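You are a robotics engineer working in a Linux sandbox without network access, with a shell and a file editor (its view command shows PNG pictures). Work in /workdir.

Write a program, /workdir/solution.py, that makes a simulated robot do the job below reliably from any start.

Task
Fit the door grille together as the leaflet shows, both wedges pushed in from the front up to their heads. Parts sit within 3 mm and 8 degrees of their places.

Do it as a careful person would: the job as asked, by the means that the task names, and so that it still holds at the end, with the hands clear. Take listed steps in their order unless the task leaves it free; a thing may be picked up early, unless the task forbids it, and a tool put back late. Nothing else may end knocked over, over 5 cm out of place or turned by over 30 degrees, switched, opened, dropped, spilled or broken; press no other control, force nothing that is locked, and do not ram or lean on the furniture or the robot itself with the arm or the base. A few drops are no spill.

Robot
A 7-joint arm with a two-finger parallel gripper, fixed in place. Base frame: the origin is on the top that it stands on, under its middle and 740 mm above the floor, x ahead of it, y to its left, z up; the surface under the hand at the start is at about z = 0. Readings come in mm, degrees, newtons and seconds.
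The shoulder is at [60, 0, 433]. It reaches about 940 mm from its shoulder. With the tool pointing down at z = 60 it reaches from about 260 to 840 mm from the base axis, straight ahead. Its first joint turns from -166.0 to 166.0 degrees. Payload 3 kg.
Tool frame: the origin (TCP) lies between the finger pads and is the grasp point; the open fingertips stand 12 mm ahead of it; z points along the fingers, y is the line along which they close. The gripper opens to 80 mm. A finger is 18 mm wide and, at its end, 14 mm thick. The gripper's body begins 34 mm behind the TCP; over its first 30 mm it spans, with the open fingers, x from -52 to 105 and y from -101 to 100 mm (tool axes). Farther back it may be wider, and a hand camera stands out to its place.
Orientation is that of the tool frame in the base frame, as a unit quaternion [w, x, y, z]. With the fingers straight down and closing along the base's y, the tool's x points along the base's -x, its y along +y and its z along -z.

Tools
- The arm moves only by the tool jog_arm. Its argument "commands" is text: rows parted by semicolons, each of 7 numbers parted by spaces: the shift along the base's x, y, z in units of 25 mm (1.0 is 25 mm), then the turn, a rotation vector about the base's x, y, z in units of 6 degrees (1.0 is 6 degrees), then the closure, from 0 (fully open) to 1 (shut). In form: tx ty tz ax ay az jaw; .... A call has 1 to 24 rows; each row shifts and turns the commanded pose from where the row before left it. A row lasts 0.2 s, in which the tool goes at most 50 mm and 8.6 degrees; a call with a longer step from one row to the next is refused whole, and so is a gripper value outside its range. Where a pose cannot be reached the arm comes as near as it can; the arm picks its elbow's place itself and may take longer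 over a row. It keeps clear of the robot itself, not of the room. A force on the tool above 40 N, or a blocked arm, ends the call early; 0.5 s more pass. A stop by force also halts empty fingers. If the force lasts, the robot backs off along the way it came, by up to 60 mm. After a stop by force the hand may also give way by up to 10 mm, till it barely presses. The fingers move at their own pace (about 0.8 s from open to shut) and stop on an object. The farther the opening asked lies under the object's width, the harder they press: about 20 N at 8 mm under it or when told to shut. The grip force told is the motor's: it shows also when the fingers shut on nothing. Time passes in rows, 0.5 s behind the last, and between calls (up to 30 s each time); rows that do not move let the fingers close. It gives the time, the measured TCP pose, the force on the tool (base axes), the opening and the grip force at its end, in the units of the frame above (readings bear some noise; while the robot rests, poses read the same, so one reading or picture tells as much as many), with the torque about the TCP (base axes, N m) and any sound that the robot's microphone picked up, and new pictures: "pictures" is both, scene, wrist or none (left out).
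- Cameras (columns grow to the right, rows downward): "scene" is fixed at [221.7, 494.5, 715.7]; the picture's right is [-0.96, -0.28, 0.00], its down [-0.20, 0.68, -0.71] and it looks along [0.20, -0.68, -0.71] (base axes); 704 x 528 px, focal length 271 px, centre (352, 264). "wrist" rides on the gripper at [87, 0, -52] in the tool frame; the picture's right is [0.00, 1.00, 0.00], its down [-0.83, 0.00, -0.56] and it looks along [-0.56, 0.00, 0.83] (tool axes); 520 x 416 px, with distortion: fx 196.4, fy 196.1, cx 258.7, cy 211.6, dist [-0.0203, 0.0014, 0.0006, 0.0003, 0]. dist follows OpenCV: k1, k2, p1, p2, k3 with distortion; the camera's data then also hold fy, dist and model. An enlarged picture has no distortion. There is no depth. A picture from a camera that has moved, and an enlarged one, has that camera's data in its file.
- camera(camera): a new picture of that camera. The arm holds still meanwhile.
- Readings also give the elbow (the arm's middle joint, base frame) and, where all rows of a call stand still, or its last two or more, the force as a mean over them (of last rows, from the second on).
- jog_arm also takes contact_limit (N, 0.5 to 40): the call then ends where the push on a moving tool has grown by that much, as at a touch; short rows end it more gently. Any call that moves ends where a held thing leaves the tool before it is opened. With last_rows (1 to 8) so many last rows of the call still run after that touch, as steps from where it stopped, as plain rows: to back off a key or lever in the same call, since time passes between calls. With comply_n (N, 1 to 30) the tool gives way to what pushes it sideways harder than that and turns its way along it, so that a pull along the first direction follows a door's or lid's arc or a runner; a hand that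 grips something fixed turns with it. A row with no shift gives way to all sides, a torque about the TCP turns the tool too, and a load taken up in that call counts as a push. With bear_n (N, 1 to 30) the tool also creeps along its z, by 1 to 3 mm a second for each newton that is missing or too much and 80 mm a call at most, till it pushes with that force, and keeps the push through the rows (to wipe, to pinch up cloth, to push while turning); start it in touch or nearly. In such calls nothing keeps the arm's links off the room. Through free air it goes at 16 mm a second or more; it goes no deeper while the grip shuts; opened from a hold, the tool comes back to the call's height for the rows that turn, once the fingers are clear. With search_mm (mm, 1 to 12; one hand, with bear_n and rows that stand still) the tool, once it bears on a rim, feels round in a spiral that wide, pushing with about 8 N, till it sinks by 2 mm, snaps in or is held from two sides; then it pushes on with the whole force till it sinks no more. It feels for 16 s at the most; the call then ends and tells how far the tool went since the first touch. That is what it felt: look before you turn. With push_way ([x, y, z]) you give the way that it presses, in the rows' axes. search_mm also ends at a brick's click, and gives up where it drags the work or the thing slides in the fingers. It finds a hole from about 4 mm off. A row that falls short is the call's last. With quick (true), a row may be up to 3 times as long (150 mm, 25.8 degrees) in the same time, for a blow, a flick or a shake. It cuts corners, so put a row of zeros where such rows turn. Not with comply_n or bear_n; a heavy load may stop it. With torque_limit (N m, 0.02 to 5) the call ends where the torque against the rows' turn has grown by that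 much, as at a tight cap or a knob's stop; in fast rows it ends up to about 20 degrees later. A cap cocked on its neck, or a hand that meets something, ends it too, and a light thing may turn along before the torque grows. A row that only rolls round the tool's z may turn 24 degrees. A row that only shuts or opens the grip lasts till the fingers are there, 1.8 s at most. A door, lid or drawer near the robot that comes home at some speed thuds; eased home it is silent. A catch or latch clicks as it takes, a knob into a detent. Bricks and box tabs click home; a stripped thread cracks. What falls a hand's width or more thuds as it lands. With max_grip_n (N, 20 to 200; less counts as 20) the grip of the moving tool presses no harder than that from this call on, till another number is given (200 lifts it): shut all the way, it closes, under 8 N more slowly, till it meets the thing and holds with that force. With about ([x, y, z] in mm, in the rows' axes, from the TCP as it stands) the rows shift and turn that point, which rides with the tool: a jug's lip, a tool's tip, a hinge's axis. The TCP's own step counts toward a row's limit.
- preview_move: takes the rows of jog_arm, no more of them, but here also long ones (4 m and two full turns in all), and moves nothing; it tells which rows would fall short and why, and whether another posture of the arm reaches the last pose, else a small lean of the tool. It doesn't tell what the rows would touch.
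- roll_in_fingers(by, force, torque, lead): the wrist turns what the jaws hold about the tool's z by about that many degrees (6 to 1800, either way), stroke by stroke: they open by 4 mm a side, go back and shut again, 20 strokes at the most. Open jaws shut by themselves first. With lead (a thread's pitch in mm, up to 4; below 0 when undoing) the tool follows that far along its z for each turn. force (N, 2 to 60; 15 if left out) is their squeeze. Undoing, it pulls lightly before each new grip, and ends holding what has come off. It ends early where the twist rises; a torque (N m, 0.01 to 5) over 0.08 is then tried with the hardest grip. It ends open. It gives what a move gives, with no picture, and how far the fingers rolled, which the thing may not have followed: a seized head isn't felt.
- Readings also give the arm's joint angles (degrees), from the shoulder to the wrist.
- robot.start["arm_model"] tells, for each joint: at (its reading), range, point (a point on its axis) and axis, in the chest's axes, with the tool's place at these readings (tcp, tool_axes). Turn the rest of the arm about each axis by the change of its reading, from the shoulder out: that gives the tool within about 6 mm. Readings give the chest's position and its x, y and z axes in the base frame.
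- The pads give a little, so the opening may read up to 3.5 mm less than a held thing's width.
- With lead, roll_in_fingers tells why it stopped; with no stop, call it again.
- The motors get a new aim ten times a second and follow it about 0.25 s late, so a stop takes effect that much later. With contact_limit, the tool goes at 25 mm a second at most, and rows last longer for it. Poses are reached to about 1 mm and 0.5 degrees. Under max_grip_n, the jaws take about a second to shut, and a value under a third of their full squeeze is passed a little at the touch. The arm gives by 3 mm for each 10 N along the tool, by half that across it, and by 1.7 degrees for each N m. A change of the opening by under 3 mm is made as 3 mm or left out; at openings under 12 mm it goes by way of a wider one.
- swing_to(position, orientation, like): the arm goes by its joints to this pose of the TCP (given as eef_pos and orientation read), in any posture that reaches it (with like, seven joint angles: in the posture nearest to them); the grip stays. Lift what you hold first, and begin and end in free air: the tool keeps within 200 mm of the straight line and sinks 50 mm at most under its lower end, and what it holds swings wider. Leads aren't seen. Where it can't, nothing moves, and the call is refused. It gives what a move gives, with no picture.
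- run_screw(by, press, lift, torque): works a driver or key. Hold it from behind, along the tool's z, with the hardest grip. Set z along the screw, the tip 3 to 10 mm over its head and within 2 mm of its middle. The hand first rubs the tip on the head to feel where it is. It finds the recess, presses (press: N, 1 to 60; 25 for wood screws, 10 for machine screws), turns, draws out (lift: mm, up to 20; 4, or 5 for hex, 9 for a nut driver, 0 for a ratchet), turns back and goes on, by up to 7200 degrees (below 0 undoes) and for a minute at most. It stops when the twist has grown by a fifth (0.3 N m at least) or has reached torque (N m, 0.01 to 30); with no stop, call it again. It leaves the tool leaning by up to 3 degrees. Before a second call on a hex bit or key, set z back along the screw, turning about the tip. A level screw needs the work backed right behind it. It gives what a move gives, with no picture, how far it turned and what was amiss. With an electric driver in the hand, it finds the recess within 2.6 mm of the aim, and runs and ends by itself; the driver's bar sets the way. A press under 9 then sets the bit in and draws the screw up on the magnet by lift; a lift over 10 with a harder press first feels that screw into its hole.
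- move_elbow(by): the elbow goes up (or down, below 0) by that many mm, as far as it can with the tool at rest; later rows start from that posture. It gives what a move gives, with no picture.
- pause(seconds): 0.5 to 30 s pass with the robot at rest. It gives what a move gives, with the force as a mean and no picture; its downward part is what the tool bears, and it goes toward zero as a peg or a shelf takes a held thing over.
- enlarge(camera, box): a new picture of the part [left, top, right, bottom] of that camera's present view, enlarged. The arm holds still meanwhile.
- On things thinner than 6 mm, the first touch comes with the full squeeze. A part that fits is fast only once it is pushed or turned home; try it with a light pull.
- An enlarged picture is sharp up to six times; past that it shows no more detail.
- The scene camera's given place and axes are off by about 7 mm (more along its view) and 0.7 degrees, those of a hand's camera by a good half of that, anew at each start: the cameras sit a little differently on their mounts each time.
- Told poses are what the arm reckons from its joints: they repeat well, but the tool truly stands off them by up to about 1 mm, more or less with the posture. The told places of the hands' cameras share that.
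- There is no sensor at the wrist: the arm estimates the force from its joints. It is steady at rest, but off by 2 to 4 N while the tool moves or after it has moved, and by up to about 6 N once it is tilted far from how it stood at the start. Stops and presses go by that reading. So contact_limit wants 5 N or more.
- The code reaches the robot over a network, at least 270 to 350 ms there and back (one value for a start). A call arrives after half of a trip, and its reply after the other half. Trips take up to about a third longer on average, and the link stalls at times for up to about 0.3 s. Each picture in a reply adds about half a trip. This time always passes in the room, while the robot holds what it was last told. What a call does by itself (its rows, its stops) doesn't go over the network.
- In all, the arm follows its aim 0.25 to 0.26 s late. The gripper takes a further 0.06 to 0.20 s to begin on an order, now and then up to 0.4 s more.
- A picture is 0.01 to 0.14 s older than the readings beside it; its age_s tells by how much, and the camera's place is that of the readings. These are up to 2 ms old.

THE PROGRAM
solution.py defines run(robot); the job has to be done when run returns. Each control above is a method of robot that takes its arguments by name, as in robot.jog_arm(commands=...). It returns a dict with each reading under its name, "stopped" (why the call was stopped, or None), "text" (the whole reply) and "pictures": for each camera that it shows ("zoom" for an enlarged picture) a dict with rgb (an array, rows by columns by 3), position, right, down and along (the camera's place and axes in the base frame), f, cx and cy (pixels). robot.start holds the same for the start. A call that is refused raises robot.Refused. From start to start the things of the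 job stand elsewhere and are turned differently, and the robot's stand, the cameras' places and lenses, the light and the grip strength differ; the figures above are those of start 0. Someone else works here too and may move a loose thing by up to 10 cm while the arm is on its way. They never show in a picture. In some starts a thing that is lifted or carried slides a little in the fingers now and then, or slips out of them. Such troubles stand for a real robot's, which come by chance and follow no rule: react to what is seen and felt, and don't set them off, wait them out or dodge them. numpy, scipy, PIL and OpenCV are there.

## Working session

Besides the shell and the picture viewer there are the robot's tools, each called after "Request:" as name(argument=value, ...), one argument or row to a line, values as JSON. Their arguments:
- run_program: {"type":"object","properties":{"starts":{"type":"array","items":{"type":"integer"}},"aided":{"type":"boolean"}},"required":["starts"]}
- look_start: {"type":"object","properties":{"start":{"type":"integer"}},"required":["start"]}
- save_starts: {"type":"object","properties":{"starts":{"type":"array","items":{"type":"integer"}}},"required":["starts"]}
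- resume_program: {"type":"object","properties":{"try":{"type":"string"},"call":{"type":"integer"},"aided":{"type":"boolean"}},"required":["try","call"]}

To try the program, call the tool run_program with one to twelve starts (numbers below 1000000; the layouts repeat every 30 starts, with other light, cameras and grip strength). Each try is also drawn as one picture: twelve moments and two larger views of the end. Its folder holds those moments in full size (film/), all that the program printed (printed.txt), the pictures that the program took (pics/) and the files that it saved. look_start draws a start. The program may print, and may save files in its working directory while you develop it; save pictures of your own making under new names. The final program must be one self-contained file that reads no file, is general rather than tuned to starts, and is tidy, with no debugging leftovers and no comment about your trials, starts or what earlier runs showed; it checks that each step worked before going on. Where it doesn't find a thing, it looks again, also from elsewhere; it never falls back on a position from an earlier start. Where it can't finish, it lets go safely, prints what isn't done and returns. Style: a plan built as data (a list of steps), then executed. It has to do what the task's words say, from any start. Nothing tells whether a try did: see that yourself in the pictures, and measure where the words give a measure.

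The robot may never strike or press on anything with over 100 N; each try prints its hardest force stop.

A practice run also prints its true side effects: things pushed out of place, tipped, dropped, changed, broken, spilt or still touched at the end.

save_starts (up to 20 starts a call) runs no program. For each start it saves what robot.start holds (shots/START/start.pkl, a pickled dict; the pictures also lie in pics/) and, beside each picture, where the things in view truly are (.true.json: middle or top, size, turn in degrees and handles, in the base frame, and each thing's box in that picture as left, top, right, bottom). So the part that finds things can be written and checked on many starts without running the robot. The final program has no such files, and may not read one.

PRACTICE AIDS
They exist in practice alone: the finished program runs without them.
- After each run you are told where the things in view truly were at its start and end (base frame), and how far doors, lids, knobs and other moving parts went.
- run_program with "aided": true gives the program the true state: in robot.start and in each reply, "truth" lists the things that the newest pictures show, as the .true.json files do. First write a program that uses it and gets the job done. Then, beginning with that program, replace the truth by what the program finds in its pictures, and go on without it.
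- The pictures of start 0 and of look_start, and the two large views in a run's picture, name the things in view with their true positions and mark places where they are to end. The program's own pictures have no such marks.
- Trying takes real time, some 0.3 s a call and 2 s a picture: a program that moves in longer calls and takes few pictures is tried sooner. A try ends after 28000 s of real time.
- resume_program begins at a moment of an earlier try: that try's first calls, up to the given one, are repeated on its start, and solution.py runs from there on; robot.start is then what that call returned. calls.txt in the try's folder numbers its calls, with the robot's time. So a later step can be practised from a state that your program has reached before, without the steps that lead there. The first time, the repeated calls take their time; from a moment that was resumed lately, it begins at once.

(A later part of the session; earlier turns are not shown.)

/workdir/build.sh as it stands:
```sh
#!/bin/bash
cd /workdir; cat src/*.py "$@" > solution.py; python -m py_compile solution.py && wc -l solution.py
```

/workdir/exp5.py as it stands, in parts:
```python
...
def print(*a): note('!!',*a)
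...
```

```bash
cd /workdir && ./build.sh && cat src/a_geom.py src/b_shapes.py; awk 'length>120' solution.py; python - <<'E'
import ast,re,collections
s=open('/workdir/solution.py').read(); t=ast.parse(s)
names=collections.Counter(re.findall(r'[A-Za-z_]\w*',s))
defs=set()
for n in ast.walk(t):
    if isinstance(n,(ast.FunctionDef,ast.ClassDef)): defs.add(n.name)
    if isinstance(n,ast.Name) and isinstance(n.ctx,ast.Store): defs.add(n.id)
    if isinstance(n,ast.Attribute) and isinstance(n.ctx,ast.Store): defs.add(n.attr)
    if isinstance(n,ast.alias): defs.add(n.asname or n.name)
    if isinstance(n,ast.arg): defs.add(n.arg)
print('once:',[d for d in defs if names[d]==1])
print(re.findall(r'open\(|pickle|truth|import os|import time',s))
E
```

```text
2432 solution.py
import math
from collections import Counter, namedtuple
from contextlib import suppress
from copy import copy
from dataclasses import dataclass, field, replace
from functools import cache, cached_property
from itertools import cycle, islice, pairwise, product, zip_longest

import cv2
import numpy as np
from scipy import ndimage
from scipy.spatial import ConvexHull, cKDTree
from scipy.spatial.transform import Rotation

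# ---------------------------------------------------------------------------
# Rigid poses: 4 x 4 matrices, millimetres and degrees
# ---------------------------------------------------------------------------

X, Y, Z = np.eye(3)


def shift(x=0.0, y=0.0, z=0.0):
    T = np.eye(4)
    T[:3, 3] = x, y, z
    return T


def turn(axis, degrees=1.0):
    T = np.eye(4)
    T[:3, :3] = Rotation.from_rotvec(np.asarray(axis, float) * degrees, degrees=True).as_matrix()
    return T


def inv(T):
    out = np.eye(4)
    out[:3, :3] = T[:3, :3].T
    out[:3, 3] = -T[:3, :3].T @ T[:3, 3]
    return out


def apply(T, points):
    return np.asarray(points, float) @ T[:3, :3].T + T[:3, 3]


def both_ways(*values):
    return [sign * value for value in values for sign in (1, -1)]


def unit(v):
    return v / np.maximum(np.linalg.norm(v, axis=-1, keepdims=True), 1e-9)


def twist(T):
    """A pose as six numbers: its shift and its rotation vector."""
    return np.r_[T[:3, 3], Rotation.from_matrix(T[:3, :3]).as_rotvec(degrees=True)]


def untwist(six):
    return shift(*six[:3]) @ turn(six[3:])


def yaw_of(T):
    return math.degrees(math.atan2(T[1, 0], T[0, 0]))


def way_between(a, b):
    """The shift and the rotation vector, in the base's axes, that take pose a to pose b."""
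    return np.r_[(b - a)[:3, 3], Rotation.from_matrix(b[:3, :3] @ a[:3, :3].T).as_rotvec(degrees=True)]


def apart(a, b):
    """How many millimetres and degrees lie between two poses."""
    return np.linalg.norm(way_between(a, b).reshape(2, 3), axis=1)


def angle(a, b):
    return math.degrees(math.acos(np.clip(unit(a) @ unit(b), -1, 1)))


# ---------------------------------------------------------------------------
# Shapes: edges to match with pictures, convex pieces that hide and block
# ---------------------------------------------------------------------------

def rect(sx, sy, z, x=0.0, y=0.0):
    return [(x + i * sx / 2, y + j * sy / 2, z) for i, j in ((1, -1), (1, 1), (-1, 1), (-1, -1))]


def circle(d, z, x=0.0, y=0.0, n=24):
    a = np.arange(n) * 2 * np.pi / n
    return np.c_[x + d / 2 * np.cos(a), y + d / 2 * np.sin(a), np.full(n, z)]


Piece = namedtuple("Piece", "corners planes paint")


class Shape:
    """A rigid body, put together from lofted pieces and from outlines on their faces."""

    def __init__(self):
        self.edges = np.zeros((0, 4, 3))    # start, end and the normals of the two faces
        self.pieces = []                    # convex, each of one paint
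        self.skin = np.zeros((0, 2, 3))     # point and normal
        self.paint = np.zeros(0, int)       # colour class of each skin point

    def _add_edges(self, *columns):
        edges = np.stack(np.broadcast_arrays(*columns), -2).reshape(-1, 4, 3)
        self.edges = np.concatenate([self.edges, edges])

    def loft(self, rings, paint, at=np.eye(4), edged=True):
        """Joins cross sections, each listed anticlockwise, from the bottom up."""
        rings = apply(at, np.array(rings, float))
        after = np.roll(rings, -1, 1)
        side = unit(np.cross(after[1:] - rings[:-1], rings[1:] - after[:-1]))
        caps = [sign * unit(np.cross(rings[i], after[i]).sum(0)) for i, sign in ((0, -1), (-1, 1))]
        caps = [np.broadcast_to(c, rings[:1].shape) for c in caps]
        faces = np.concatenate([caps[0], side, caps[1]])
        if edged:
            self._add_edges(rings[:-1], rings[1:], np.roll(side, 1, 1), side)
            self._add_edges(rings, after, faces[:-1], faces[1:])
        for low, high in pairwise(rings):
            if abs((high - low).mean(0) @ caps[1][0, 0]) > 0.2:
                corners = np.concatenate([low, high])
                self.pieces.append(Piece(corners, np.unique(ConvexHull(corners).equations.round(4), axis=0), paint))
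        middles = rings.mean(1, keepdims=True) + 0 * rings
        lower = np.concatenate([middles[:1], rings])
        upper = np.concatenate([rings, middles[-1:]])
        self._add_skin(lower, upper, faces, paint)
        return self

    def _add_skin(self, lower, upper, normals, paint):
        quads = np.stack([lower, np.roll(lower, -1, 1), upper, np.roll(upper, -1, 1)], 2).reshape(-1, 4, 3)
        area = np.linalg.norm(np.cross(quads[:, 3] - quads[:, 0], quads[:, 2] - quads[:, 1]), axis=1) / 2
        which = np.searchsorted(np.cumsum(area), np.arange(4, area.sum(), 8))
        u, v = (0.1 + 0.8 * ((np.arange(len(which)) * k) % 1)[:, None] for k in (0.7549, 0.5698))
        q = quads[which]
        points = (q[:, 0] * (1 - u) + q[:, 1] * u) * (1 - v) + (q[:, 2] * (1 - u) + q[:, 3] * u) * v
        self.skin = np.concatenate([self.skin, np.stack([points, normals.reshape(-1, 3)[which]], 1)])
        self.paint = np.r_[self.paint, np.full(len(which), paint)]

    def box(self, sx, sy, z0, z1, paint, x=0.0, y=0.0, **how):
        return self.loft([rect(sx, sy, z0, x, y), rect(sx, sy, z1, x, y)], paint, **how)

    def turned(self, profile, paint, **how):
        """A body of revolution from its (diameter, height) profile."""
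        return self.loft([circle(d, z) for d, z in profile], paint, **how)

    def outline(self, points, normal, at=np.eye(4)):
        """The rim of a hole in a flat face."""
        points, normal = apply(at, points), at[:3, :3] @ normal
        self._add_edges(points, np.roll(points, -1, 0), normal, normal * (1 + 1e-3))
        return self

    def contains(self, points):
        return np.any([(points @ planes[:, :3].T + planes[:, 3]).max(-1) < 0 for _, planes, _ in self.pieces], 0)

    @cached_property
    def corners(self):
        return np.concatenate([piece.corners for piece in self.pieces])

    @cached_property
    def bounds(self):
        return np.array([self.corners.min(0), self.corners.max(0)])

    @cached_property
    def middle(self):
        return self.bounds.mean(0)

    @cached_property
    def spheres(self):
        """Middle and radius of a ball around each piece."""
        return np.array([(*c.mean(0), np.linalg.norm(c - c.mean(0), axis=1).max()) for c, *_ in self.pieces])

    @cached_property
    def cloud(self):
        """Points spread over the surface, with the outermost corners among them."""
        spacing = 5 if np.ptp(self.bounds, axis=0).max() < 350 else 12
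        points = np.concatenate([self.corners[ConvexHull(self.corners).vertices], self.corners, self.skin[:, 0]])
        return points[np.unique(np.round(points / spacing), axis=0, return_index=True)[1]]


# ---------------------------------------------------------------------------
# The kit. Each shape stands on its origin; the grille's front is the frame's -y
# ---------------------------------------------------------------------------

TABLE, WOOD, DARK, GREY, COPPER, BRASS, PAPER = range(7)
POST, PITCH = 102, 50                       # from the grille's middle to a post, and from picket to picket
BAR, LEDGE, SHOULDER, POST_TOP = 34, 113.4, 161.2, 194    # heights on the frame
RAIL = 8                                    # thickness of a rail


def frame_shape():
    shape = Shape().box(305.6, 70, -0.8, 9.6, WOOD).box(235.7, 27.9, 9.6, BAR, DARK)
    for side in (-1, 1):
        x = side * POST
        shape.box(11.9, 23.8, 9.6, 25.8, COPPER, x=side * 123.9)
        shape.loft([rect(sx, sy, z, x) for sx, sy, z in (
            (17.1, 17.1, BAR), (17.1, 17.1, LEDGE), (13.5, 13.5, LEDGE), (13.5, 13.5, SHOULDER),
            (13.6, 7.9, SHOULDER), (13.6, 7.9, 187), (5, 3, POST_TOP))], DARK)
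        for face in (-1, 1):
            slot = [(x + dx, face * 3.95, z) for dx, z in ((-3, 168.1), (3, 168.1), (3, 181.2), (-3, 181.2))]
            shape.outline(slot, face * Y)
    for k in (-1, 0, 1):
        shape.outline(circle(10.5, BAR, k * PITCH), Z)
    return shape


def rail_shape(width, post_hole, slots, paint):
    shape = Shape().box(236, width, 0, RAIL, paint)
    for z, normal in ((0, -Z), (RAIL, Z)):
        for k in (-1, 1):
            shape.outline(rect(15.5, post_hole, z, k * POST), normal)
        for k in (-1, 0, 1):
            shape.outline(circle(11.5, z, k * PITCH), normal)
        for k in slots:
            shape.outline(rect(11, 7, z, k * PITCH), normal)
    return shape


def picket_shape(paint):
    peg = [(8, 0), (10, 1.5), (10, 22)]
    return Shape().turned(peg, paint).turned([(10, 101.6), (10, 166), (2.6, 174)], paint)


def twisted_shape():
    """A square bar with one full twist, which hides and blocks as if it were round."""
    side = [(5.5, y, 0) for y in (-5.5, -3.5, 3.5)]
    square = np.concatenate([apply(turn(Z, yaw), side) for yaw in (0, 90, 180, 270)])
    sections = [apply(shift(z=z) @ turn(Z, 6 * np.clip(z - 32.4, 0, 60)), square)
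                for z in (22, *np.linspace(32.4, 92.4, 31), 101.6)]
    shape = picket_shape(DARK).turned([(14, 32), (14, 92)], DARK, edged=False)
    shape.box(11, 11, 22, 32, DARK, edged=False).box(11, 11, 92, 101.6, DARK, edged=False)
    shape.edges = np.concatenate([shape.edges, Shape().loft(sections, DARK).edges])
    return shape


def ring_shape():
    upright = shift(z=25.8) @ turn(X, 90)
    shape = Shape().turned([(35.3, -4.1), (37.3, -3.1), (37.3, 3.1), (35.3, 4.1)], COPPER, at=upright)
    hollow = np.linalg.norm(shape.skin[:, 0, ::2] - (0, 25.8), axis=1) < 15
    shape.skin, shape.paint = shape.skin[~hollow], shape.paint[~hollow]
    for face in (-1, 1):
        shape.outline(circle(28.6, face * 4.1), face * Z, upright)
    return shape.box(18, 9.5, 7, 10, COPPER).loft([rect(8, 4, 0), rect(10, 6, 1.5), rect(10, 6, 7)], COPPER)


def wedge_shape():
    tongue = [rect(width, top - bottom, y, 0, -(top + bottom) / 2)
              for width, bottom, top, y in ((4.9, 0, 11.8, -5.3), (4.9, 0, 8, 20), (2, 1, 6, 25))]
    return Shape().box(12, 19.7, 0, 19, BRASS, y=-15.15).loft(tongue, BRASS, at=turn(X, -90))


def ball_shape():
    ball = [(21.6 * math.cos(a), 31.5 + 10.8 * math.sin(a)) for a in np.radians([*range(-60, 90, 15), 87])]
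    return Shape().turned([(19, 0), (19, 18), (14.5, 18), *ball], BRASS)


def pads_shape():
    """The edges of the open finger tips that show best from the wrist, in the tool frame."""
    shape = Shape()
    for side in (-1, 1):
        shape.box(10, 6, -3, 7, DARK, y=side * 45, edged=False)
        for edge in (((8.75, 43, 9.67), (8.75, 51, 9.67)), ((8.75, 49.43, 8), (8.75, 49.43, -4)),
                     ((-8.75, 42, -5.5), (-8.75, 47, -5.5))):
            shape.outline(np.multiply(edge, (1, side, 1)), X)
    return shape


FRAME = frame_shape()
PADS = pads_shape()
RACK = Shape().box(149.5, 36, 0, 30, WOOD).box(190, 22, 0, 3, DARK)
TRAY = Shape().box(120, 90, 0, 14, WOOD).box(160, 22, 0, 3, DARK)
REST = Shape().box(158, 15.5, 0, 6, WOOD).box(12, 105, 0, 12, WOOD, x=-85).box(12, 105, 0, 12, WOOD, x=85)
LEAFLET = Shape().loft([rect(420, 3, 0, y=-95), rect(420, 3, 265, y=53.5)], PAPER)
TWISTED = twisted_shape()
BEADED = picket_shape(GREY).turned([(15.9, 22), (15.9, 25.5), (11.9, 31), (11.9, 52.5), (20.9, 58.4), (20.9, 63.6),
                                    (11.9, 70.8), (11.9, 93.3), (15.9, 97.6), (15.9, 101.6)], GREY)
SLOTTED = rail_shape(24, 15.5, (-1.5, -0.5, 0.5, 1.5), GREY)
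CAP = rail_shape(28, 9.3, (), DARK)
RING = ring_shape()
WEDGE = wedge_shape()
BALL = ball_shape()
BUD = Shape().turned([(19, 0), (19, 18), (15.3, 18), (10.5, 23.6), (15.7, 25.7), (19, 27), (17.8, 33), (10.2, 40.8),
                      (4, 44)], GREY)
STAND = (Shape().box(347, 347, 72, 100, DARK, x=-21.5, y=38.5).turned([(230, 0), (230, 72)], DARK)
         .turned([(190, 100), (190, 150), (130, 240), (130, 500)], PAPER, at=shift(45)))
BODY = Shape().turned([(190, 150), (190, 620)], PAPER, at=shift(45))     # the robot keeps its swings well off itself
once: []
[]
```

```bash
cd /workdir && cp -r src src_bak17 && cp solution.py final_v1.py && md5sum solution.py
```

```text
0df5f73b91ce3b55fe0c7eeaa17ca64c  solution.py
```

Request:
run_program(
  starts=[20,21,22,23,24],
)

```text
start 20: the program ran to its end; ended at 856 s after 441 calls; force stops 0; side effects: none; picture: runs/049_start20/film.png
truly, at the start (base frame, mm): twisted picket middle [815.0, 10.0, 95.0], turned 180.0 degrees; ball finial middle [482.0, -94.0, 21.0], turned -148.0 degrees; beaded picket middle [705.0, 10.0, 95.0], turned -180.0 degrees; bud finial middle [340.0, 295.0, 22.0], turned 9.0 degrees; twisted picket middle [760.0, 10.0, 95.0], turned 180.0 degrees; ball finial middle [209.0, 63.0, 21.0], turned -146.0 degrees; copper ring middle [790.0, 170.0, 29.0], turned 180.0 degrees; copper ring middle [790.0, 110.0, 29.0], turned 180.0 degrees; copper ring middle [710.0, 170.0, 29.0], turned 180.0 degrees; copper ring middle [710.0, 110.0, 29.0], turned 180.0 degrees; slotted rail middle [486.0, 147.0, 16.0], turned 177.0 degrees; cap rail middle [470.0, 207.0, 16.0], turned 180.0 degrees; brass wedge middle [306.0, 211.0, 10.0], turned 59.0 degrees; brass wedge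 middle [284.0, 58.0, 10.0], turned 155.0 degrees
truly, at the end (base frame, mm): twisted picket middle [420.0, 45.0, 99.0], turned -180.0 degrees; ball finial middle [520.0, 46.0, 190.0], turned -148.0 degrees; beaded picket middle [470.0, 45.0, 99.0], turned -179.0 degrees; bud finial middle [469.0, 45.0, 191.0], turned 12.0 degrees; twisted picket middle [520.0, 45.0, 99.0], turned -179.0 degrees; ball finial middle [420.0, 45.0, 190.0], turned -132.0 degrees; copper ring middle [396.0, 45.0, 137.0], turned -180.0 degrees; copper ring middle [545.0, 46.0, 137.0], turned -180.0 degrees; copper ring middle [446.0, 44.0, 137.0], turned -180.0 degrees; copper ring middle [495.0, 45.0, 137.0], turned -180.0 degrees; slotted rail middle [470.0, 45.0, 118.0], turned 0.0 degrees; cap rail middle [470.0, 45.0, 165.0], turned -180.0 degrees; brass wedge middle [572.0, 44.0, 179.0], turned -180.0 degrees; brass wedge middle [368.0, 44.0, 179.0], turned -180.0 degrees; leaflet middle [496.0, -242.0, 133.0], turned -174.0 degrees
right wedge: the fingers met something
right wedge: the fingers met something
The grille is together.

start 21: the program ran to its end; ended at 1052 s after 564 calls; force stops 0; side effects: none; picture: runs/049_start21/film.png
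truly, at the start (base frame, mm): twisted picket middle [569.0, 583.0, 95.0], turned -135.0 degrees; ball finial middle [236.0, 366.0, 21.0], turned 159.0 degrees; beaded picket middle [492.0, 505.0, 95.0], turned -135.0 degrees; bud finial middle [330.0, 299.0, 22.0], turned 61.0 degrees; twisted picket middle [530.0, 544.0, 95.0], turned -135.0 degrees; ball finial middle [311.0, 135.0, 21.0], turned -135.0 degrees; copper ring middle [439.0, 679.0, 29.0], turned -135.0 degrees; copper ring middle [481.0, 636.0, 29.0], turned -135.0 degrees; copper ring middle [382.0, 622.0, 29.0], turned -135.0 degrees; copper ring middle [424.0, 580.0, 29.0], turned -135.0 degrees; slotted rail middle [231.0, 433.0, 16.0], turned -135.0 degrees; cap rail middle [186.0, 479.0, 16.0], turned -135.0 degrees; brass wedge middle [117.0, 282.0, 10.0], turned -139.0 degrees; brass wedge middle [53.0, 237.0, 10.0], turned -112.0 degrees; leaflet middle [552.0, 280.0, 133.0], turned -126.0 degrees
truly, at the end (base frame, mm): twisted picket middle [265.0, 329.0, 99.0], turned -131.0 degrees; ball finial middle [266.0, 329.0, 190.0], turned -172.0 degrees; beaded picket middle [301.0, 364.0, 99.0], turned -133.0 degrees; bud finial middle [300.0, 363.0, 191.0], turned 165.0 degrees; twisted picket middle [336.0, 400.0, 99.0], turned -133.0 degrees; ball finial middle [337.0, 400.0, 190.0], turned -106.0 degrees; copper ring middle [354.0, 418.0, 137.0], turned -135.0 degrees; copper ring middle [319.0, 382.0, 137.0], turned -135.0 degrees; copper ring middle [283.0, 346.0, 137.0], turned -135.0 degrees; copper ring middle [248.0, 311.0, 137.0], turned -135.0 degrees; slotted rail middle [301.0, 364.0, 118.0], turned 45.0 degrees; cap rail middle [300.0, 364.0, 165.0], turned -135.0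 degrees; brass wedge middle [373.0, 436.0, 179.0], turned -135.0 degrees; brass wedge middle [229.0, 291.0, 179.0], turned -135.0 degrees; leaflet middle [552.0, 280.0, 133.0], turned -126.0 degrees
left twisted picket: the left twisted picket is not in its seat
right twisted picket: the right twisted picket is not in its seat
The grille is together.

start 22: the program ran to its end; ended at 820 s after 410 calls; force stops 0; side effects: none; picture: runs/049_start22/film.png
truly, at the start (base frame, mm): twisted picket middle [10.0, -815.0, 95.0], turned 90.0 degrees; ball finial middle [-119.0, -215.0, 21.0], turned 124.0 degrees; beaded picket middle [10.0, -705.0, 95.0], turned 90.0 degrees; bud finial middle [267.0, -269.0, 22.0], turned 59.0 degrees; twisted picket middle [10.0, -760.0, 95.0], turned 90.0 degrees; ball finial middle [87.0, -255.0, 21.0], turned -160.0 degrees; copper ring middle [170.0, -790.0, 29.0], turned 90.0 degrees; copper ring middle [110.0, -790.0, 29.0], turned 90.0 degrees; copper ring middle [170.0, -710.0, 29.0], turned 90.0 degrees; copper ring middle [110.0, -710.0, 29.0], turned 90.0 degrees; slotted rail middle [131.0, -455.0, 16.0], turned 87.0 degrees; cap rail middle [207.0, -470.0, 16.0], turned 90.0 degrees; brass wedge middle [135.0, -216.0, 10.0], turned 86.0 degrees; brass wedge middle [252.0, -170.0, 10.0], turned 130.0 degrees
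truly, at the end (base frame, mm): twisted picket middle [45.0, -420.0, 99.0], turned 90.0 degrees; ball finial middle [44.0, -421.0, 190.0], turned 124.0 degrees; beaded picket middle [45.0, -470.0, 99.0], turned 90.0 degrees; bud finial middle [45.0, -471.0, 191.0], turned 59.0 degrees; twisted picket middle [45.0, -520.0, 99.0], turned 91.0 degrees; ball finial middle [45.0, -521.0, 190.0], turned -159.0 degrees; copper ring middle [46.0, -545.0, 137.0], turned 90.0 degrees; copper ring middle [45.0, -495.0, 137.0], turned 90.0 degrees; copper ring middle [46.0, -395.0, 137.0], turned 90.0 degrees; copper ring middle [45.0, -445.0, 137.0], turned 90.0 degrees; slotted rail middle [45.0, -470.0, 118.0], turned 90.0 degrees; cap rail middle [45.0, -470.0, 165.0], turned 90.0 degrees; brass wedge middle [44.0, -368.0, 179.0], turned 90.0 degrees; brass wedge middle [44.0, -572.0, 179.0], turned 90.0 degrees; leaflet middle [-184.0, -543.0, 133.0], turned 71.0 degrees
The grille is together.

start 23: the program ran to its end; ended at 980 s after 493 calls; force stops 0; side effects: none; picture: runs/049_start23/film.png
truly, at the start (base frame, mm): twisted picket middle [442.0, -710.0, 95.0], turned 135.0 degrees; ball finial middle [112.0, -436.0, 21.0], turned -6.0 degrees; beaded picket middle [364.0, -633.0, 95.0], turned 135.0 degrees; bud finial middle [60.0, -371.0, 22.0], turned -78.0 degrees; twisted picket middle [403.0, -672.0, 95.0], turned 135.0 degrees; ball finial middle [143.0, -473.0, 21.0], turned 168.0 degrees; copper ring middle [538.0, -580.0, 29.0], turned 135.0 degrees; copper ring middle [495.0, -622.0, 29.0], turned 135.0 degrees; copper ring middle [481.0, -523.0, 29.0], turned 135.0 degrees; copper ring middle [439.0, -566.0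, 29.0], turned 135.0 degrees; slotted rail middle [292.0, -372.0, 16.0], turned 135.0 degrees; cap rail middle [337.0, -327.0, 16.0], turned 135.0 degrees; brass wedge middle [164.0, -239.0, 10.0], turned 145.0 degrees; brass wedge middle [57.0, -153.0, 10.0], turned 168.0 degrees
truly, at the end (base frame, mm): twisted picket middle [188.0, -407.0, 99.0], turned 136.0 degrees; ball finial middle [259.0, -477.0, 190.0], turned -8.0 degrees; beaded picket middle [223.0, -442.0, 99.0], turned 136.0 degrees; bud finial middle [222.0, -442.0, 191.0], turned -77.0 degrees; twisted picket middle [259.0, -477.0, 99.0], turned 135.0 degrees; ball finial middle [188.0, -407.0, 190.0], turned -177.0 degrees; copper ring middle [241.0, -459.0, 137.0], turned 135.0 degrees; copper ring middle [170.0, -389.0, 137.0], turned 135.0 degrees; copper ring middle [206.0, -424.0, 137.0], turned 135.0 degrees; copper ring middle [277.0, -494.0, 137.0], turned 135.0 degrees; slotted rail middle [223.0, -442.0, 118.0], turned 135.0 degrees; cap rail middle [223.0, -442.0, 165.0], turned 135.0 degrees; brass wedge middle [295.0, -514.0, 179.0], turned 135.0 degrees; brass wedge middle [151.0, -371.0, 179.0], turned 135.0 degrees; leaflet middle [39.0, -648.0, 133.0], turned 135.0 degrees
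right ball finial: it has left the fingers
The grille is together.

start 24: the program ran to its end; ended at 1050 s after 516 calls; force stops 0; side effects: none; picture: runs/049_start24/film.png
truly, at the start (base frame, mm): twisted picket middle [711.0, 442.0, 95.0], turned -135.0 degrees; ball finial middle [497.0, 107.0, 21.0], turned 37.0 degrees; beaded picket middle [633.0, 364.0, 95.0], turned -135.0 degrees; bud finial middle [559.0, 207.0, 22.0], turned -3.0 degrees; twisted picket middle [672.0, 403.0, 95.0], turned -135.0 degrees; ball finial middle [463.0, 71.0, 21.0], turned 127.0 degrees; copper ring middle [580.0, 537.0, 29.0], turned -135.0 degrees; copper ring middle [622.0, 495.0, 29.0], turned -135.0 degrees; copper ring middle [523.0, 481.0, 29.0], turned -135.0 degrees; copper ring middle [566.0, 438.0, 29.0], turned -135.0 degrees; slotted rail middle [382.0, 259.0, 11.0], turned -133.0 degrees; cap rail middle [327.0, 337.0, 16.0], turned -135.0 degrees; brass wedge middle [278.0, 85.0, 10.0], turned -111.0 degrees; brass wedge middle [188.0, 140.0, 10.0], turned -121.0 degrees
truly, at the end (base frame, mm): twisted picket middle [477.0, 258.0, 99.0], turned -135.0 degrees; ball finial middle [477.0, 259.0, 190.0], turned 36.0 degrees; beaded picket middle [442.0, 223.0, 99.0], turned -135.0 degrees; bud finial middle [442.0, 224.0, 191.0], turned -18.0 degrees; twisted picket middle [407.0, 188.0, 99.0], turned -134.0 degrees; ball finial middle [406.0, 188.0, 190.0], turned 157.0 degrees; copper ring middle [460.0, 241.0, 137.0], turned -135.0 degrees; copper ring middle [424.0, 206.0, 137.0], turned -135.0 degrees; copper ring middle [495.0, 277.0, 137.0], turned -135.0 degrees; copper ring middle [389.0, 171.0, 137.0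], turned -135.0 degrees; slotted rail middle [442.0, 223.0, 118.0], turned 45.0 degrees; cap rail middle [443.0, 223.0, 165.0], turned -135.0 degrees; brass wedge middle [371.0, 150.0, 179.0], turned -135.0 degrees; brass wedge middle [515.0, 295.0, 179.0], turned -135.0 degrees; leaflet middle [561.0, -22.0, 133.0], turned -136.0 degrees
The grille is together.
```

View /workdir/runs/049_start21/film.png

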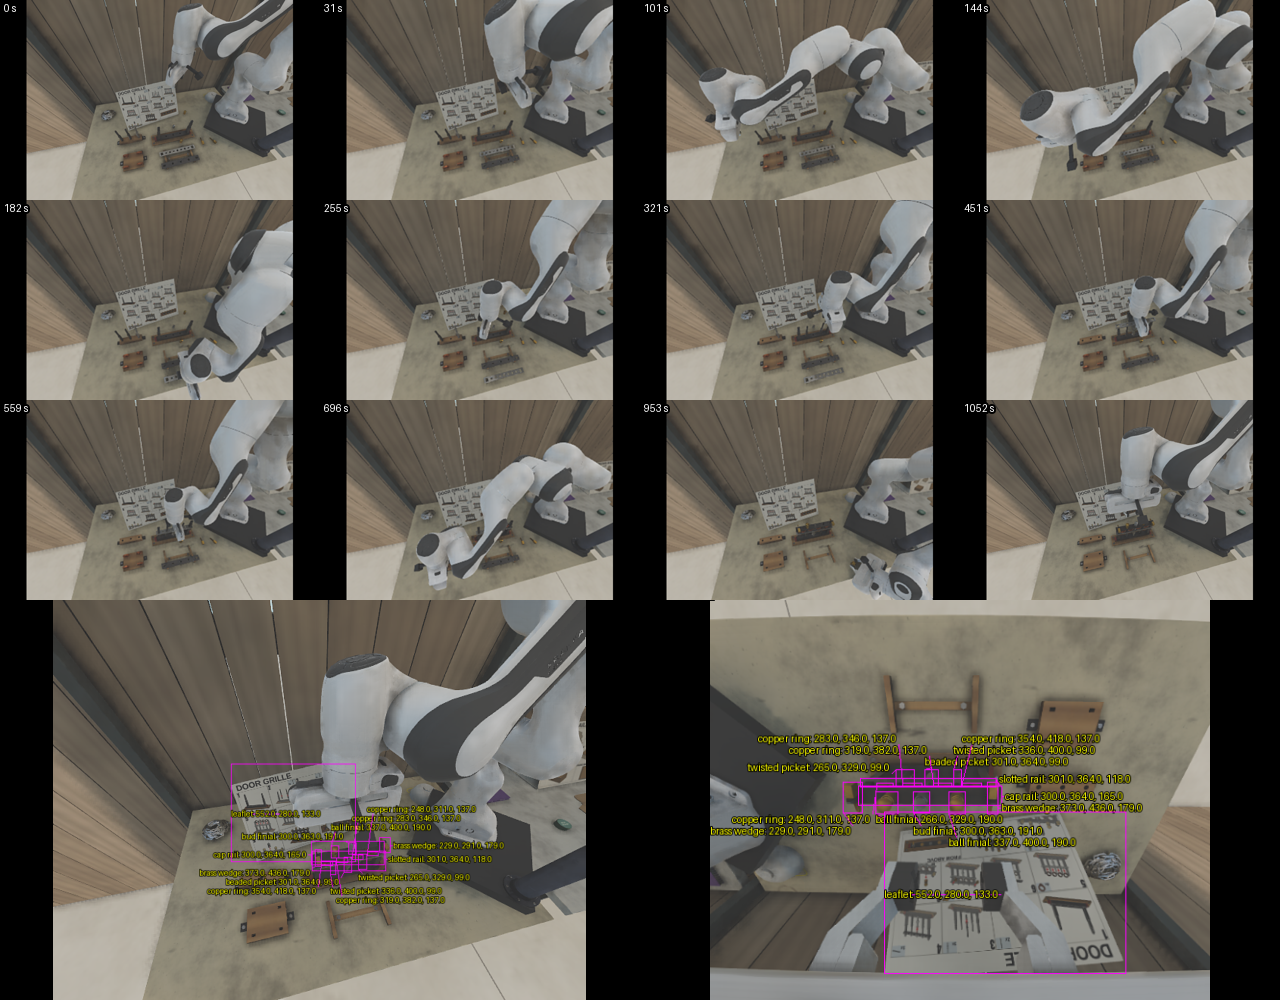

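```bash
cd /workdir; ls runs/049_start21 runs/049_start21/film; md5sum solution.py
```

```text
runs/049_start21:
calls.txt
film
film.png
pics
printed.txt
solution.py

runs/049_start21/film:
00_0s.png
01_31s.png
02_101s.png
03_144s.png
04_182s.png
05_255s.png
06_321s.png
07_451s.png
08_559s.png
09_696s.png
10_953s.png
11_1052s.png
0df5f73b91ce3b55fe0c7eeaa17ca64c  solution.py
```

Request:
run_program(
  starts=[25,26,27,28,29],
)

```text
start 25: the program ran to its end; ended at 1022 s after 447 calls; force stops 0; side effects: none; picture: runs/050_start25/film.png
truly, at the start (base frame, mm): twisted picket middle [513.0, -640.0, 95.0], turned 135.0 degrees; ball finial middle [278.0, -486.0, 21.0], turned -3.0 degrees; beaded picket middle [435.0, -562.0, 95.0], turned 135.0 degrees; bud finial middle [343.0, -355.0, 22.0], turned 46.0 degrees; twisted picket middle [474.0, -601.0, 95.0], turned 135.0 degrees; ball finial middle [206.0, -397.0, 21.0], turned 37.0 degrees; copper ring middle [608.0, -509.0, 29.0], turned 135.0 degrees; copper ring middle [566.0, -551.0, 29.0], turned 135.0 degrees; copper ring middle [552.0, -452.0, 29.0], turned 135.0 degrees; copper ring middle [509.0, -495.0, 29.0], turned 135.0 degrees; slotted rail middle [375.0, -325.0, 16.0], turned 135.0 degrees; cap rail middle [408.0, -257.0, 16.0], turned 135.0 degrees; brass wedge middle [268.0, -60.0, 10.0], turned 130.0 degrees; brass wedge middle [166.0, -168.0, 10.0], turned 119.0 degrees; leaflet middle [117.0, -566.0, 133.0], turned 141.0 degrees
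truly, at the end (base frame, mm): twisted picket middle [258.0, -336.0, 99.0], turned 135.0 degrees; ball finial middle [267.0, -546.0, 10.0], turned 111.0 degrees; beaded picket middle [294.0, -371.0, 99.0], turned 136.0 degrees; bud finial middle [343.0, -355.0, 22.0], turned 46.0 degrees; twisted picket middle [329.0, -407.0, 99.0], turned 135.0 degrees; ball finial middle [330.0, -407.0, 190.0], turned 8.0 degrees; copper ring middle [240.0, -318.0, 137.0], turned 135.0 degrees; copper ring middle [346.0, -424.0, 137.0], turned 135.0 degrees; copper ring middle [311.0, -389.0, 137.0], turned 135.0 degrees; copper ring middle [275.0, -354.0, 137.0], turned 135.0 degrees; slotted rail middle [293.0, -371.0, 118.0], turned 135.0 degrees; cap rail middle [294.0, -372.0, 165.0], turned 135.0 degrees; brass wedge middle [365.0, -444.0, 179.0], turned 135.0 degrees; brass wedge middle [221.0, -299.0, 179.0], turned 135.0 degrees; leaflet middle [116.0, -567.0, 133.0], turned 141.0 degrees; chain middle [428.0, -908.0, 25.0], turned 144.0 degrees
left twisted picket: it did not stay where it was set down
left wedge: it is no longer where it was
right ball finial: it has left the fingers
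right ball finial: there is no way to take it
right ball finial: there is no way to take it
right ball finial: there is no way to take it
right ball finial: there is no way to take it
right ball finial: there is no way to take it
right ball finial: there is no way to take it
right ball finial: there is no way to take it
Stopped: the right ball finial could not be fitted
Not fitted: right ball finial, bud finial.

start 26: the program ran to its end; ended at 1005 s after 482 calls; force stops 0; side effects: none; picture: runs/050_start26/film.png
truly, at the start (base frame, mm): twisted picket middle [711.0, 442.0, 95.0], turned -135.0 degrees; ball finial middle [246.0, -6.0, 21.0], turned -155.0 degrees; beaded picket middle [633.0, 364.0, 95.0], turned -135.0 degrees; bud finial middle [307.0, 159.0, 22.0], turned 158.0 degrees; twisted picket middle [672.0, 403.0, 95.0], turned -135.0 degrees; ball finial middle [211.0, 158.0, 21.0], turned -89.0 degrees; copper ring middle [580.0, 537.0, 29.0], turned -135.0 degrees; copper ring middle [622.0, 495.0, 29.0], turned -135.0 degrees; copper ring middle [523.0, 481.0, 29.0], turned -135.0 degrees; copper ring middle [566.0, 438.0, 29.0], turned -135.0 degrees; slotted rail middle [395.0, 303.0, 16.0], turned -138.0 degrees; cap rail middle [327.0, 337.0, 16.0], turned -135.0 degrees; brass wedge middle [276.0, 114.0, 10.0], turned -127.0 degrees; brass wedge middle [164.0, 215.0, 10.0], turned -93.0 degrees; leaflet middle [641.0, 60.0, 133.0], turned -136.0 degrees
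truly, at the end (base frame, mm): twisted picket middle [477.0, 258.0, 99.0], turned -135.0 degrees; ball finial middle [477.0, 259.0, 190.0], turned -154.0 degrees; beaded picket middle [442.0, 223.0, 99.0], turned -134.0 degrees; bud finial middle [443.0, 223.0, 191.0], turned -128.0 degrees; twisted picket middle [407.0, 187.0, 99.0], turned -135.0 degrees; ball finial middle [408.0, 187.0, 190.0], turned -104.0 degrees; copper ring middle [460.0, 240.0, 137.0], turned -135.0 degrees; copper ring middle [496.0, 276.0, 137.0], turned -135.0 degrees; copper ring middle [390.0, 170.0, 137.0], turned -135.0 degrees; copper ring middle [426.0, 205.0, 137.0], turned -135.0 degrees; slotted rail middle [443.0, 223.0, 118.0], turned 45.0 degrees; cap rail middle [442.0, 222.0, 165.0], turned -135.0 degrees; brass wedge middle [370.0, 150.0, 179.0], turned -135.0 degrees; brass wedge middle [514.0, 294.0, 179.0], turned -135.0 degrees; leaflet middle [641.0, 60.0, 133.0], turned -136.0 degrees
third ring: the third ring is not in its seat
third ring: it is no longer where it was
The grille is together.

start 27: the program ran to its end; ended at 878 s after 454 calls; force stops 0; side effects: none; picture: runs/050_start27/film.png
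truly, at the start (base frame, mm): twisted picket middle [815.0, 10.0, 95.0], turned 180.0 degrees; ball finial middle [507.0, 93.0, 21.0], turned -112.0 degrees; beaded picket middle [705.0, 10.0, 95.0], turned -180.0 degrees; bud finial middle [388.0, -43.0, 22.0], turned 71.0 degrees; twisted picket middle [760.0, 10.0, 95.0], turned 180.0 degrees; ball finial middle [300.0, 273.0, 21.0], turned 19.0 degrees; copper ring middle [790.0, 170.0, 29.0], turned 180.0 degrees; copper ring middle [790.0, 110.0, 29.0], turned 180.0 degrees; copper ring middle [710.0, 170.0, 29.0], turned 180.0 degrees; copper ring middle [710.0, 110.0, 29.0], turned 180.0 degrees; slotted rail middle [489.0, 143.0, 16.0], turned -176.0 degrees; cap rail middle [470.0, 207.0, 16.0], turned 180.0 degrees; brass wedge middle [280.0, 206.0, 10.0], turned 60.0 degrees; brass wedge middle [221.0, 262.0, 10.0], turned 156.0 degrees
truly, at the end (base frame, mm): twisted picket middle [520.0, 45.0, 99.0], turned -179.0 degrees; ball finial middle [421.0, 46.0, 190.0], turned -114.0 degrees; beaded picket middle [470.0, 45.0, 99.0], turned -178.0 degrees; bud finial middle [470.0, 46.0, 191.0], turned 29.0 degrees; twisted picket middle [420.0, 45.0, 99.0], turned -180.0 degrees; ball finial middle [520.0, 46.0, 190.0], turned 14.0 degrees; copper ring middle [395.0, 46.0, 137.0], turned 180.0 degrees; copper ring middle [445.0, 46.0, 137.0], turned -180.0 degrees; copper ring middle [545.0, 46.0, 137.0], turned 180.0 degrees; copper ring middle [495.0, 46.0, 137.0], turned 180.0 degrees; slotted rail middle [470.0, 46.0, 118.0], turned 180.0 degrees; cap rail middle [471.0, 45.0, 165.0], turned -180.0 degrees; brass wedge middle [572.0, 44.0, 179.0], turned 180.0 degrees; brass wedge middle [368.0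, 44.0, 179.0], turned -180.0 degrees; leaflet middle [404.0, -241.0, 133.0], turned -174.0 degrees
bud finial: it has left the fingers
The grille is together.

start 28: the program ran to its end; ended at 792 s after 427 calls; force stops 0; side effects: none; picture: runs/050_start28/film.png
truly, at the start (base frame, mm): twisted picket middle [442.0, -710.0, 95.0], turned 135.0 degrees; ball finial middle [226.0, -232.0, 21.0], turned 53.0 degrees; beaded picket middle [364.0, -633.0, 95.0], turned 135.0 degrees; bud finial middle [13.0, -266.0, 22.0], turned -21.0 degrees; twisted picket middle [403.0, -672.0, 95.0], turned 135.0 degrees; ball finial middle [105.0, -486.0, 21.0], turned 119.0 degrees; copper ring middle [538.0, -580.0, 29.0], turned 135.0 degrees; copper ring middle [495.0, -622.0, 29.0], turned 135.0 degrees; copper ring middle [481.0, -523.0, 29.0], turned 135.0 degrees; copper ring middle [439.0, -566.0, 29.0], turned 135.0 degrees; slotted rail middle [229.0, -348.0, 11.0], turned 134.0 degrees; cap rail middle [337.0, -327.0, 16.0], turned 135.0 degrees; brass wedge middle [240.0, -149.0, 10.0], turned 119.0 degrees; brass wedge middle [69.0, -235.0, 10.0], turned 119.0 degrees; leaflet middle [115.0, -689.0, 133.0], turned 138.0 degrees
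truly, at the end (base frame, mm): twisted picket middle [188.0, -406.0, 99.0], turned 136.0 degrees; ball finial middle [258.0, -478.0, 190.0], turned 53.0 degrees; beaded picket middle [223.0, -442.0, 99.0], turned 136.0 degrees; bud finial middle [223.0, -442.0, 191.0], turned -21.0 degrees; twisted picket middle [258.0, -477.0, 99.0], turned 136.0 degrees; ball finial middle [188.0, -406.0, 190.0], turned 105.0 degrees; copper ring middle [170.0, -390.0, 137.0], turned 135.0 degrees; copper ring middle [276.0, -496.0, 137.0], turned 135.0 degrees; copper ring middle [241.0, -460.0, 137.0], turned 135.0 degrees; copper ring middle [206.0, -425.0, 137.0], turned 136.0 degrees; slotted rail middle [223.0, -442.0, 118.0], turned -45.0 degrees; cap rail middle [223.0, -443.0, 165.0], turned 135.0 degrees; brass wedge middle [295.0, -515.0, 179.0], turned 135.0 degrees; brass wedge middle [151.0, -371.0, 179.0], turned 135.0 degrees; leaflet middle [115.0, -689.0, 133.0], turned 138.0 degrees
The grille is together.

start 29: the program ran to its end; ended at 885 s after 445 calls; force stops 0; side effects: none; picture: runs/050_start29/film.png
truly, at the start (base frame, mm): twisted picket middle [442.0, -710.0, 95.0], turned 135.0 degrees; ball finial middle [158.0, -480.0, 21.0], turned -162.0 degrees; beaded picket middle [364.0, -633.0, 95.0], turned 135.0 degrees; bud finial middle [77.0, -246.0, 22.0], turned 109.0 degrees; twisted picket middle [403.0, -672.0, 95.0], turned 135.0 degrees; ball finial middle [44.0, -412.0, 21.0], turned -114.0 degrees; copper ring middle [538.0, -580.0, 29.0], turned 135.0 degrees; copper ring middle [495.0, -622.0, 29.0], turned 135.0 degrees; copper ring middle [481.0, -523.0, 29.0], turned 135.0 degrees; copper ring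 middle [439.0, -566.0, 29.0], turned 135.0 degrees; slotted rail middle [286.0, -408.0, 10.0], turned 135.0 degrees; cap rail middle [337.0, -327.0, 16.0], turned 135.0 degrees; brass wedge middle [247.0, -183.0, 10.0], turned 154.0 degrees; brass wedge middle [13.0, -203.0, 10.0], turned 125.0 degrees
truly, at the end (base frame, mm): twisted picket middle [187.0, -407.0, 99.0], turned 136.0 degrees; ball finial middle [186.0, -408.0, 190.0], turned -162.0 degrees; beaded picket middle [223.0, -442.0, 99.0], turned 136.0 degrees; bud finial middle [223.0, -442.0, 191.0], turned 109.0 degrees; twisted picket middle [258.0, -477.0, 99.0], turned 135.0 degrees; ball finial middle [259.0, -478.0, 190.0], turned -113.0 degrees; copper ring middle [241.0, -460.0, 137.0], turned 135.0 degrees; copper ring middle [206.0, -425.0, 137.0], turned 135.0 degrees; copper ring middle [171.0, -389.0, 137.0], turned 135.0 degrees; copper ring middle [277.0, -495.0, 137.0], turned 135.0 degrees; slotted rail middle [223.0, -442.0, 118.0], turned -45.0 degrees; cap rail middle [223.0, -443.0, 165.0], turned 135.0 degrees; brass wedge middle [295.0, -515.0, 179.0], turned 135.0 degrees; brass wedge middle [151.0, -371.0, 179.0], turned 135.0 degrees; leaflet middle [-50.0, -567.0, 133.0], turned 138.0 degrees
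bud finial: it is no longer where it was
The grille is together.
```

View /workdir/runs/050_start25/film.png

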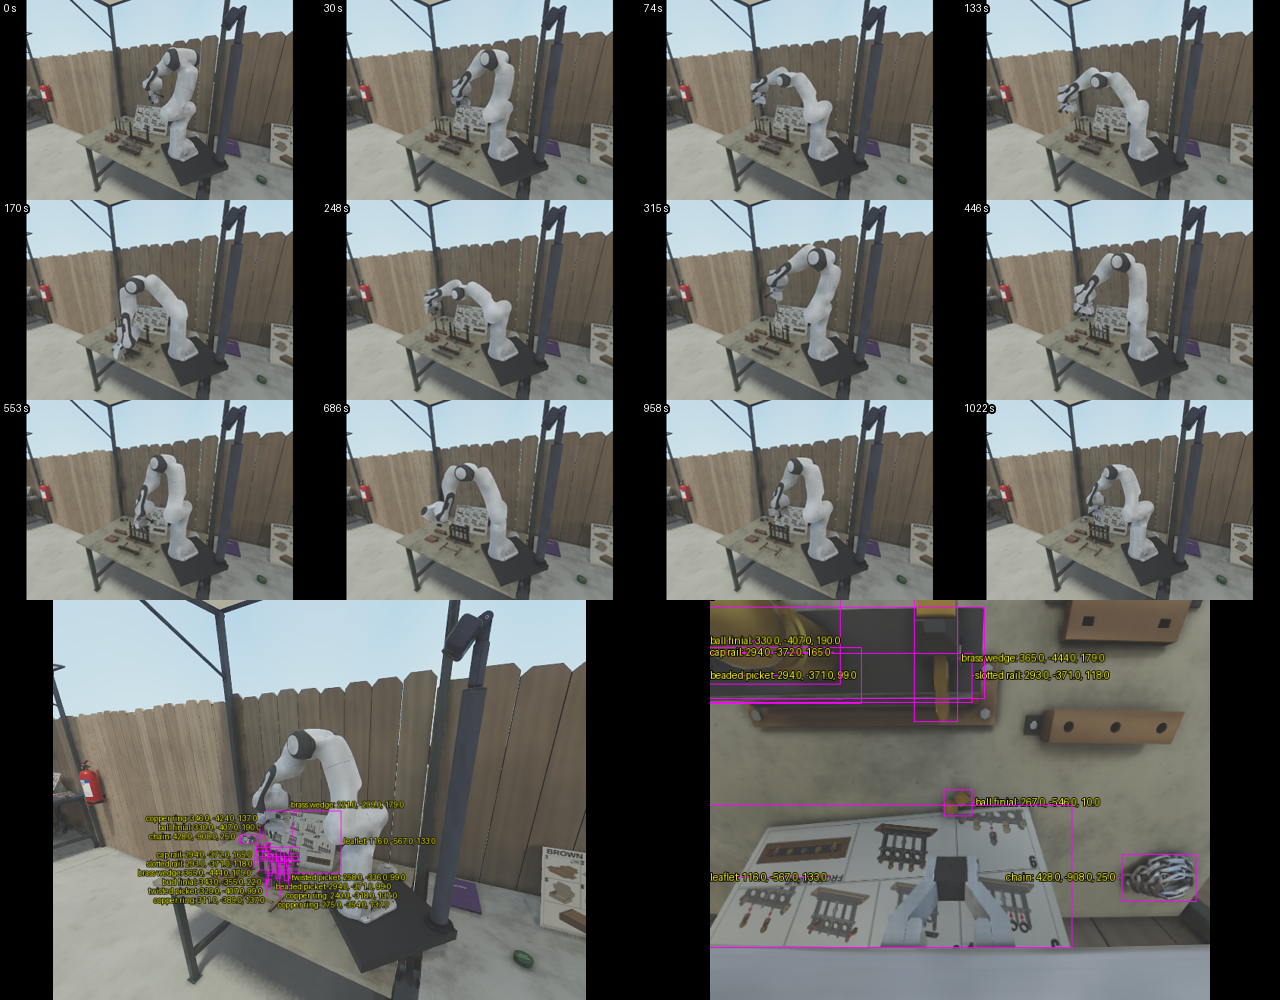

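```bash
cd /workdir; tail -60 runs/050_start25/calls.txt | tr '\n' ';'; ls runs/050_start25/pics/*.png | tail -24 | xargs -n1 basename | tr '\n' ' '; python - <<'E'
import cv2,glob,numpy as np,os
fs=sorted(glob.glob('/workdir/runs/050_start25/pics/*.png'),key=lambda f:int(os.path.basename(f).split('_')[0]))[-18:-6]
ims=[cv2.putText(cv2.resize(cv2.imread(f),(440,352)),os.path.basename(f),(5,18),0,0.55,(0,255,255),1) for f in fs]
cv2.imwrite('/workdir/pics/t.png',np.vstack([np.hstack(ims[i:i+4]) for i in range(0,len(ims),4)]))
E
```

```text
388 792.3 s preview_move;389 794.9 s jog_arm;390 797.8 s jog_arm;391 799.2 s jog_arm;392 800.4 s jog_arm;393 803.5 s jog_arm;394 805.8 s pause;395 812.8 s swing_to;396 814.0 s jog_arm;397 814.3 s enlarge;398 820.8 s swing_to;399 821.1 s enlarge;400 827.2 s swing_to;401 828.5 s jog_arm;402 828.8 s enlarge;403 830.5 s jog_arm;404 833.7 s swing_to;405 834.9 s jog_arm;406 835.2 s enlarge;407 850.1 s jog_arm;408 855.0 s swing_to;409 855.2 s enlarge;410 858.2 s swing_to;411 859.5 s jog_arm;412 859.8 s enlarge;413 875.3 s jog_arm;414 881.7 s swing_to;415 882.0 s enlarge;416 889.4 s swing_to;417 889.8 s enlarge;418 904.6 s jog_arm;419 904.9 s enlarge;420 908.5 s swing_to;421 909.7 s jog_arm;422 910.0 s enlarge;423 926.1 s jog_arm;424 930.0 s swing_to;425 931.3 s jog_arm;426 931.6 s enlarge;427 933.3 s jog_arm;428 940.3 s swing_to;429 940.6 s enlarge;430 957.5 s swing_to;431 958.8 s jog_arm;432 959.1 s enlarge;433 960.8 s jog_arm;434 964.0 s swing_to;435 965.2 s jog_arm;436 965.6 s enlarge;437 981.5 s jog_arm;438 986.3 s swing_to;439 986.6 s enlarge;440 989.6 s swing_to;441 991.0 s jog_arm;442 991.4 s enlarge;443 1007.4 s jog_arm;444 1013.8 s swing_to;445 1014.1 s enlarge;446 1021.4 s swing_to;447 1021.8 s enlarge;403_zoom.png 408_zoom.png 420_zoom.png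 423_zoom.png 428_zoom.png 431_zoom.png 442_zoom.png 444_zoom.png 447_zoom.png 451_zoom.png 455_zoom.png 458_zoom.png 461_zoom.png 463_zoom.png 466_zoom.png 469_zoom.png 473_zoom.png 476_zoom.png 480_zoom.png 484_zoom.png 487_zoom.png 490_zoom.png 494_zoom.png 496_zoom.png 
```

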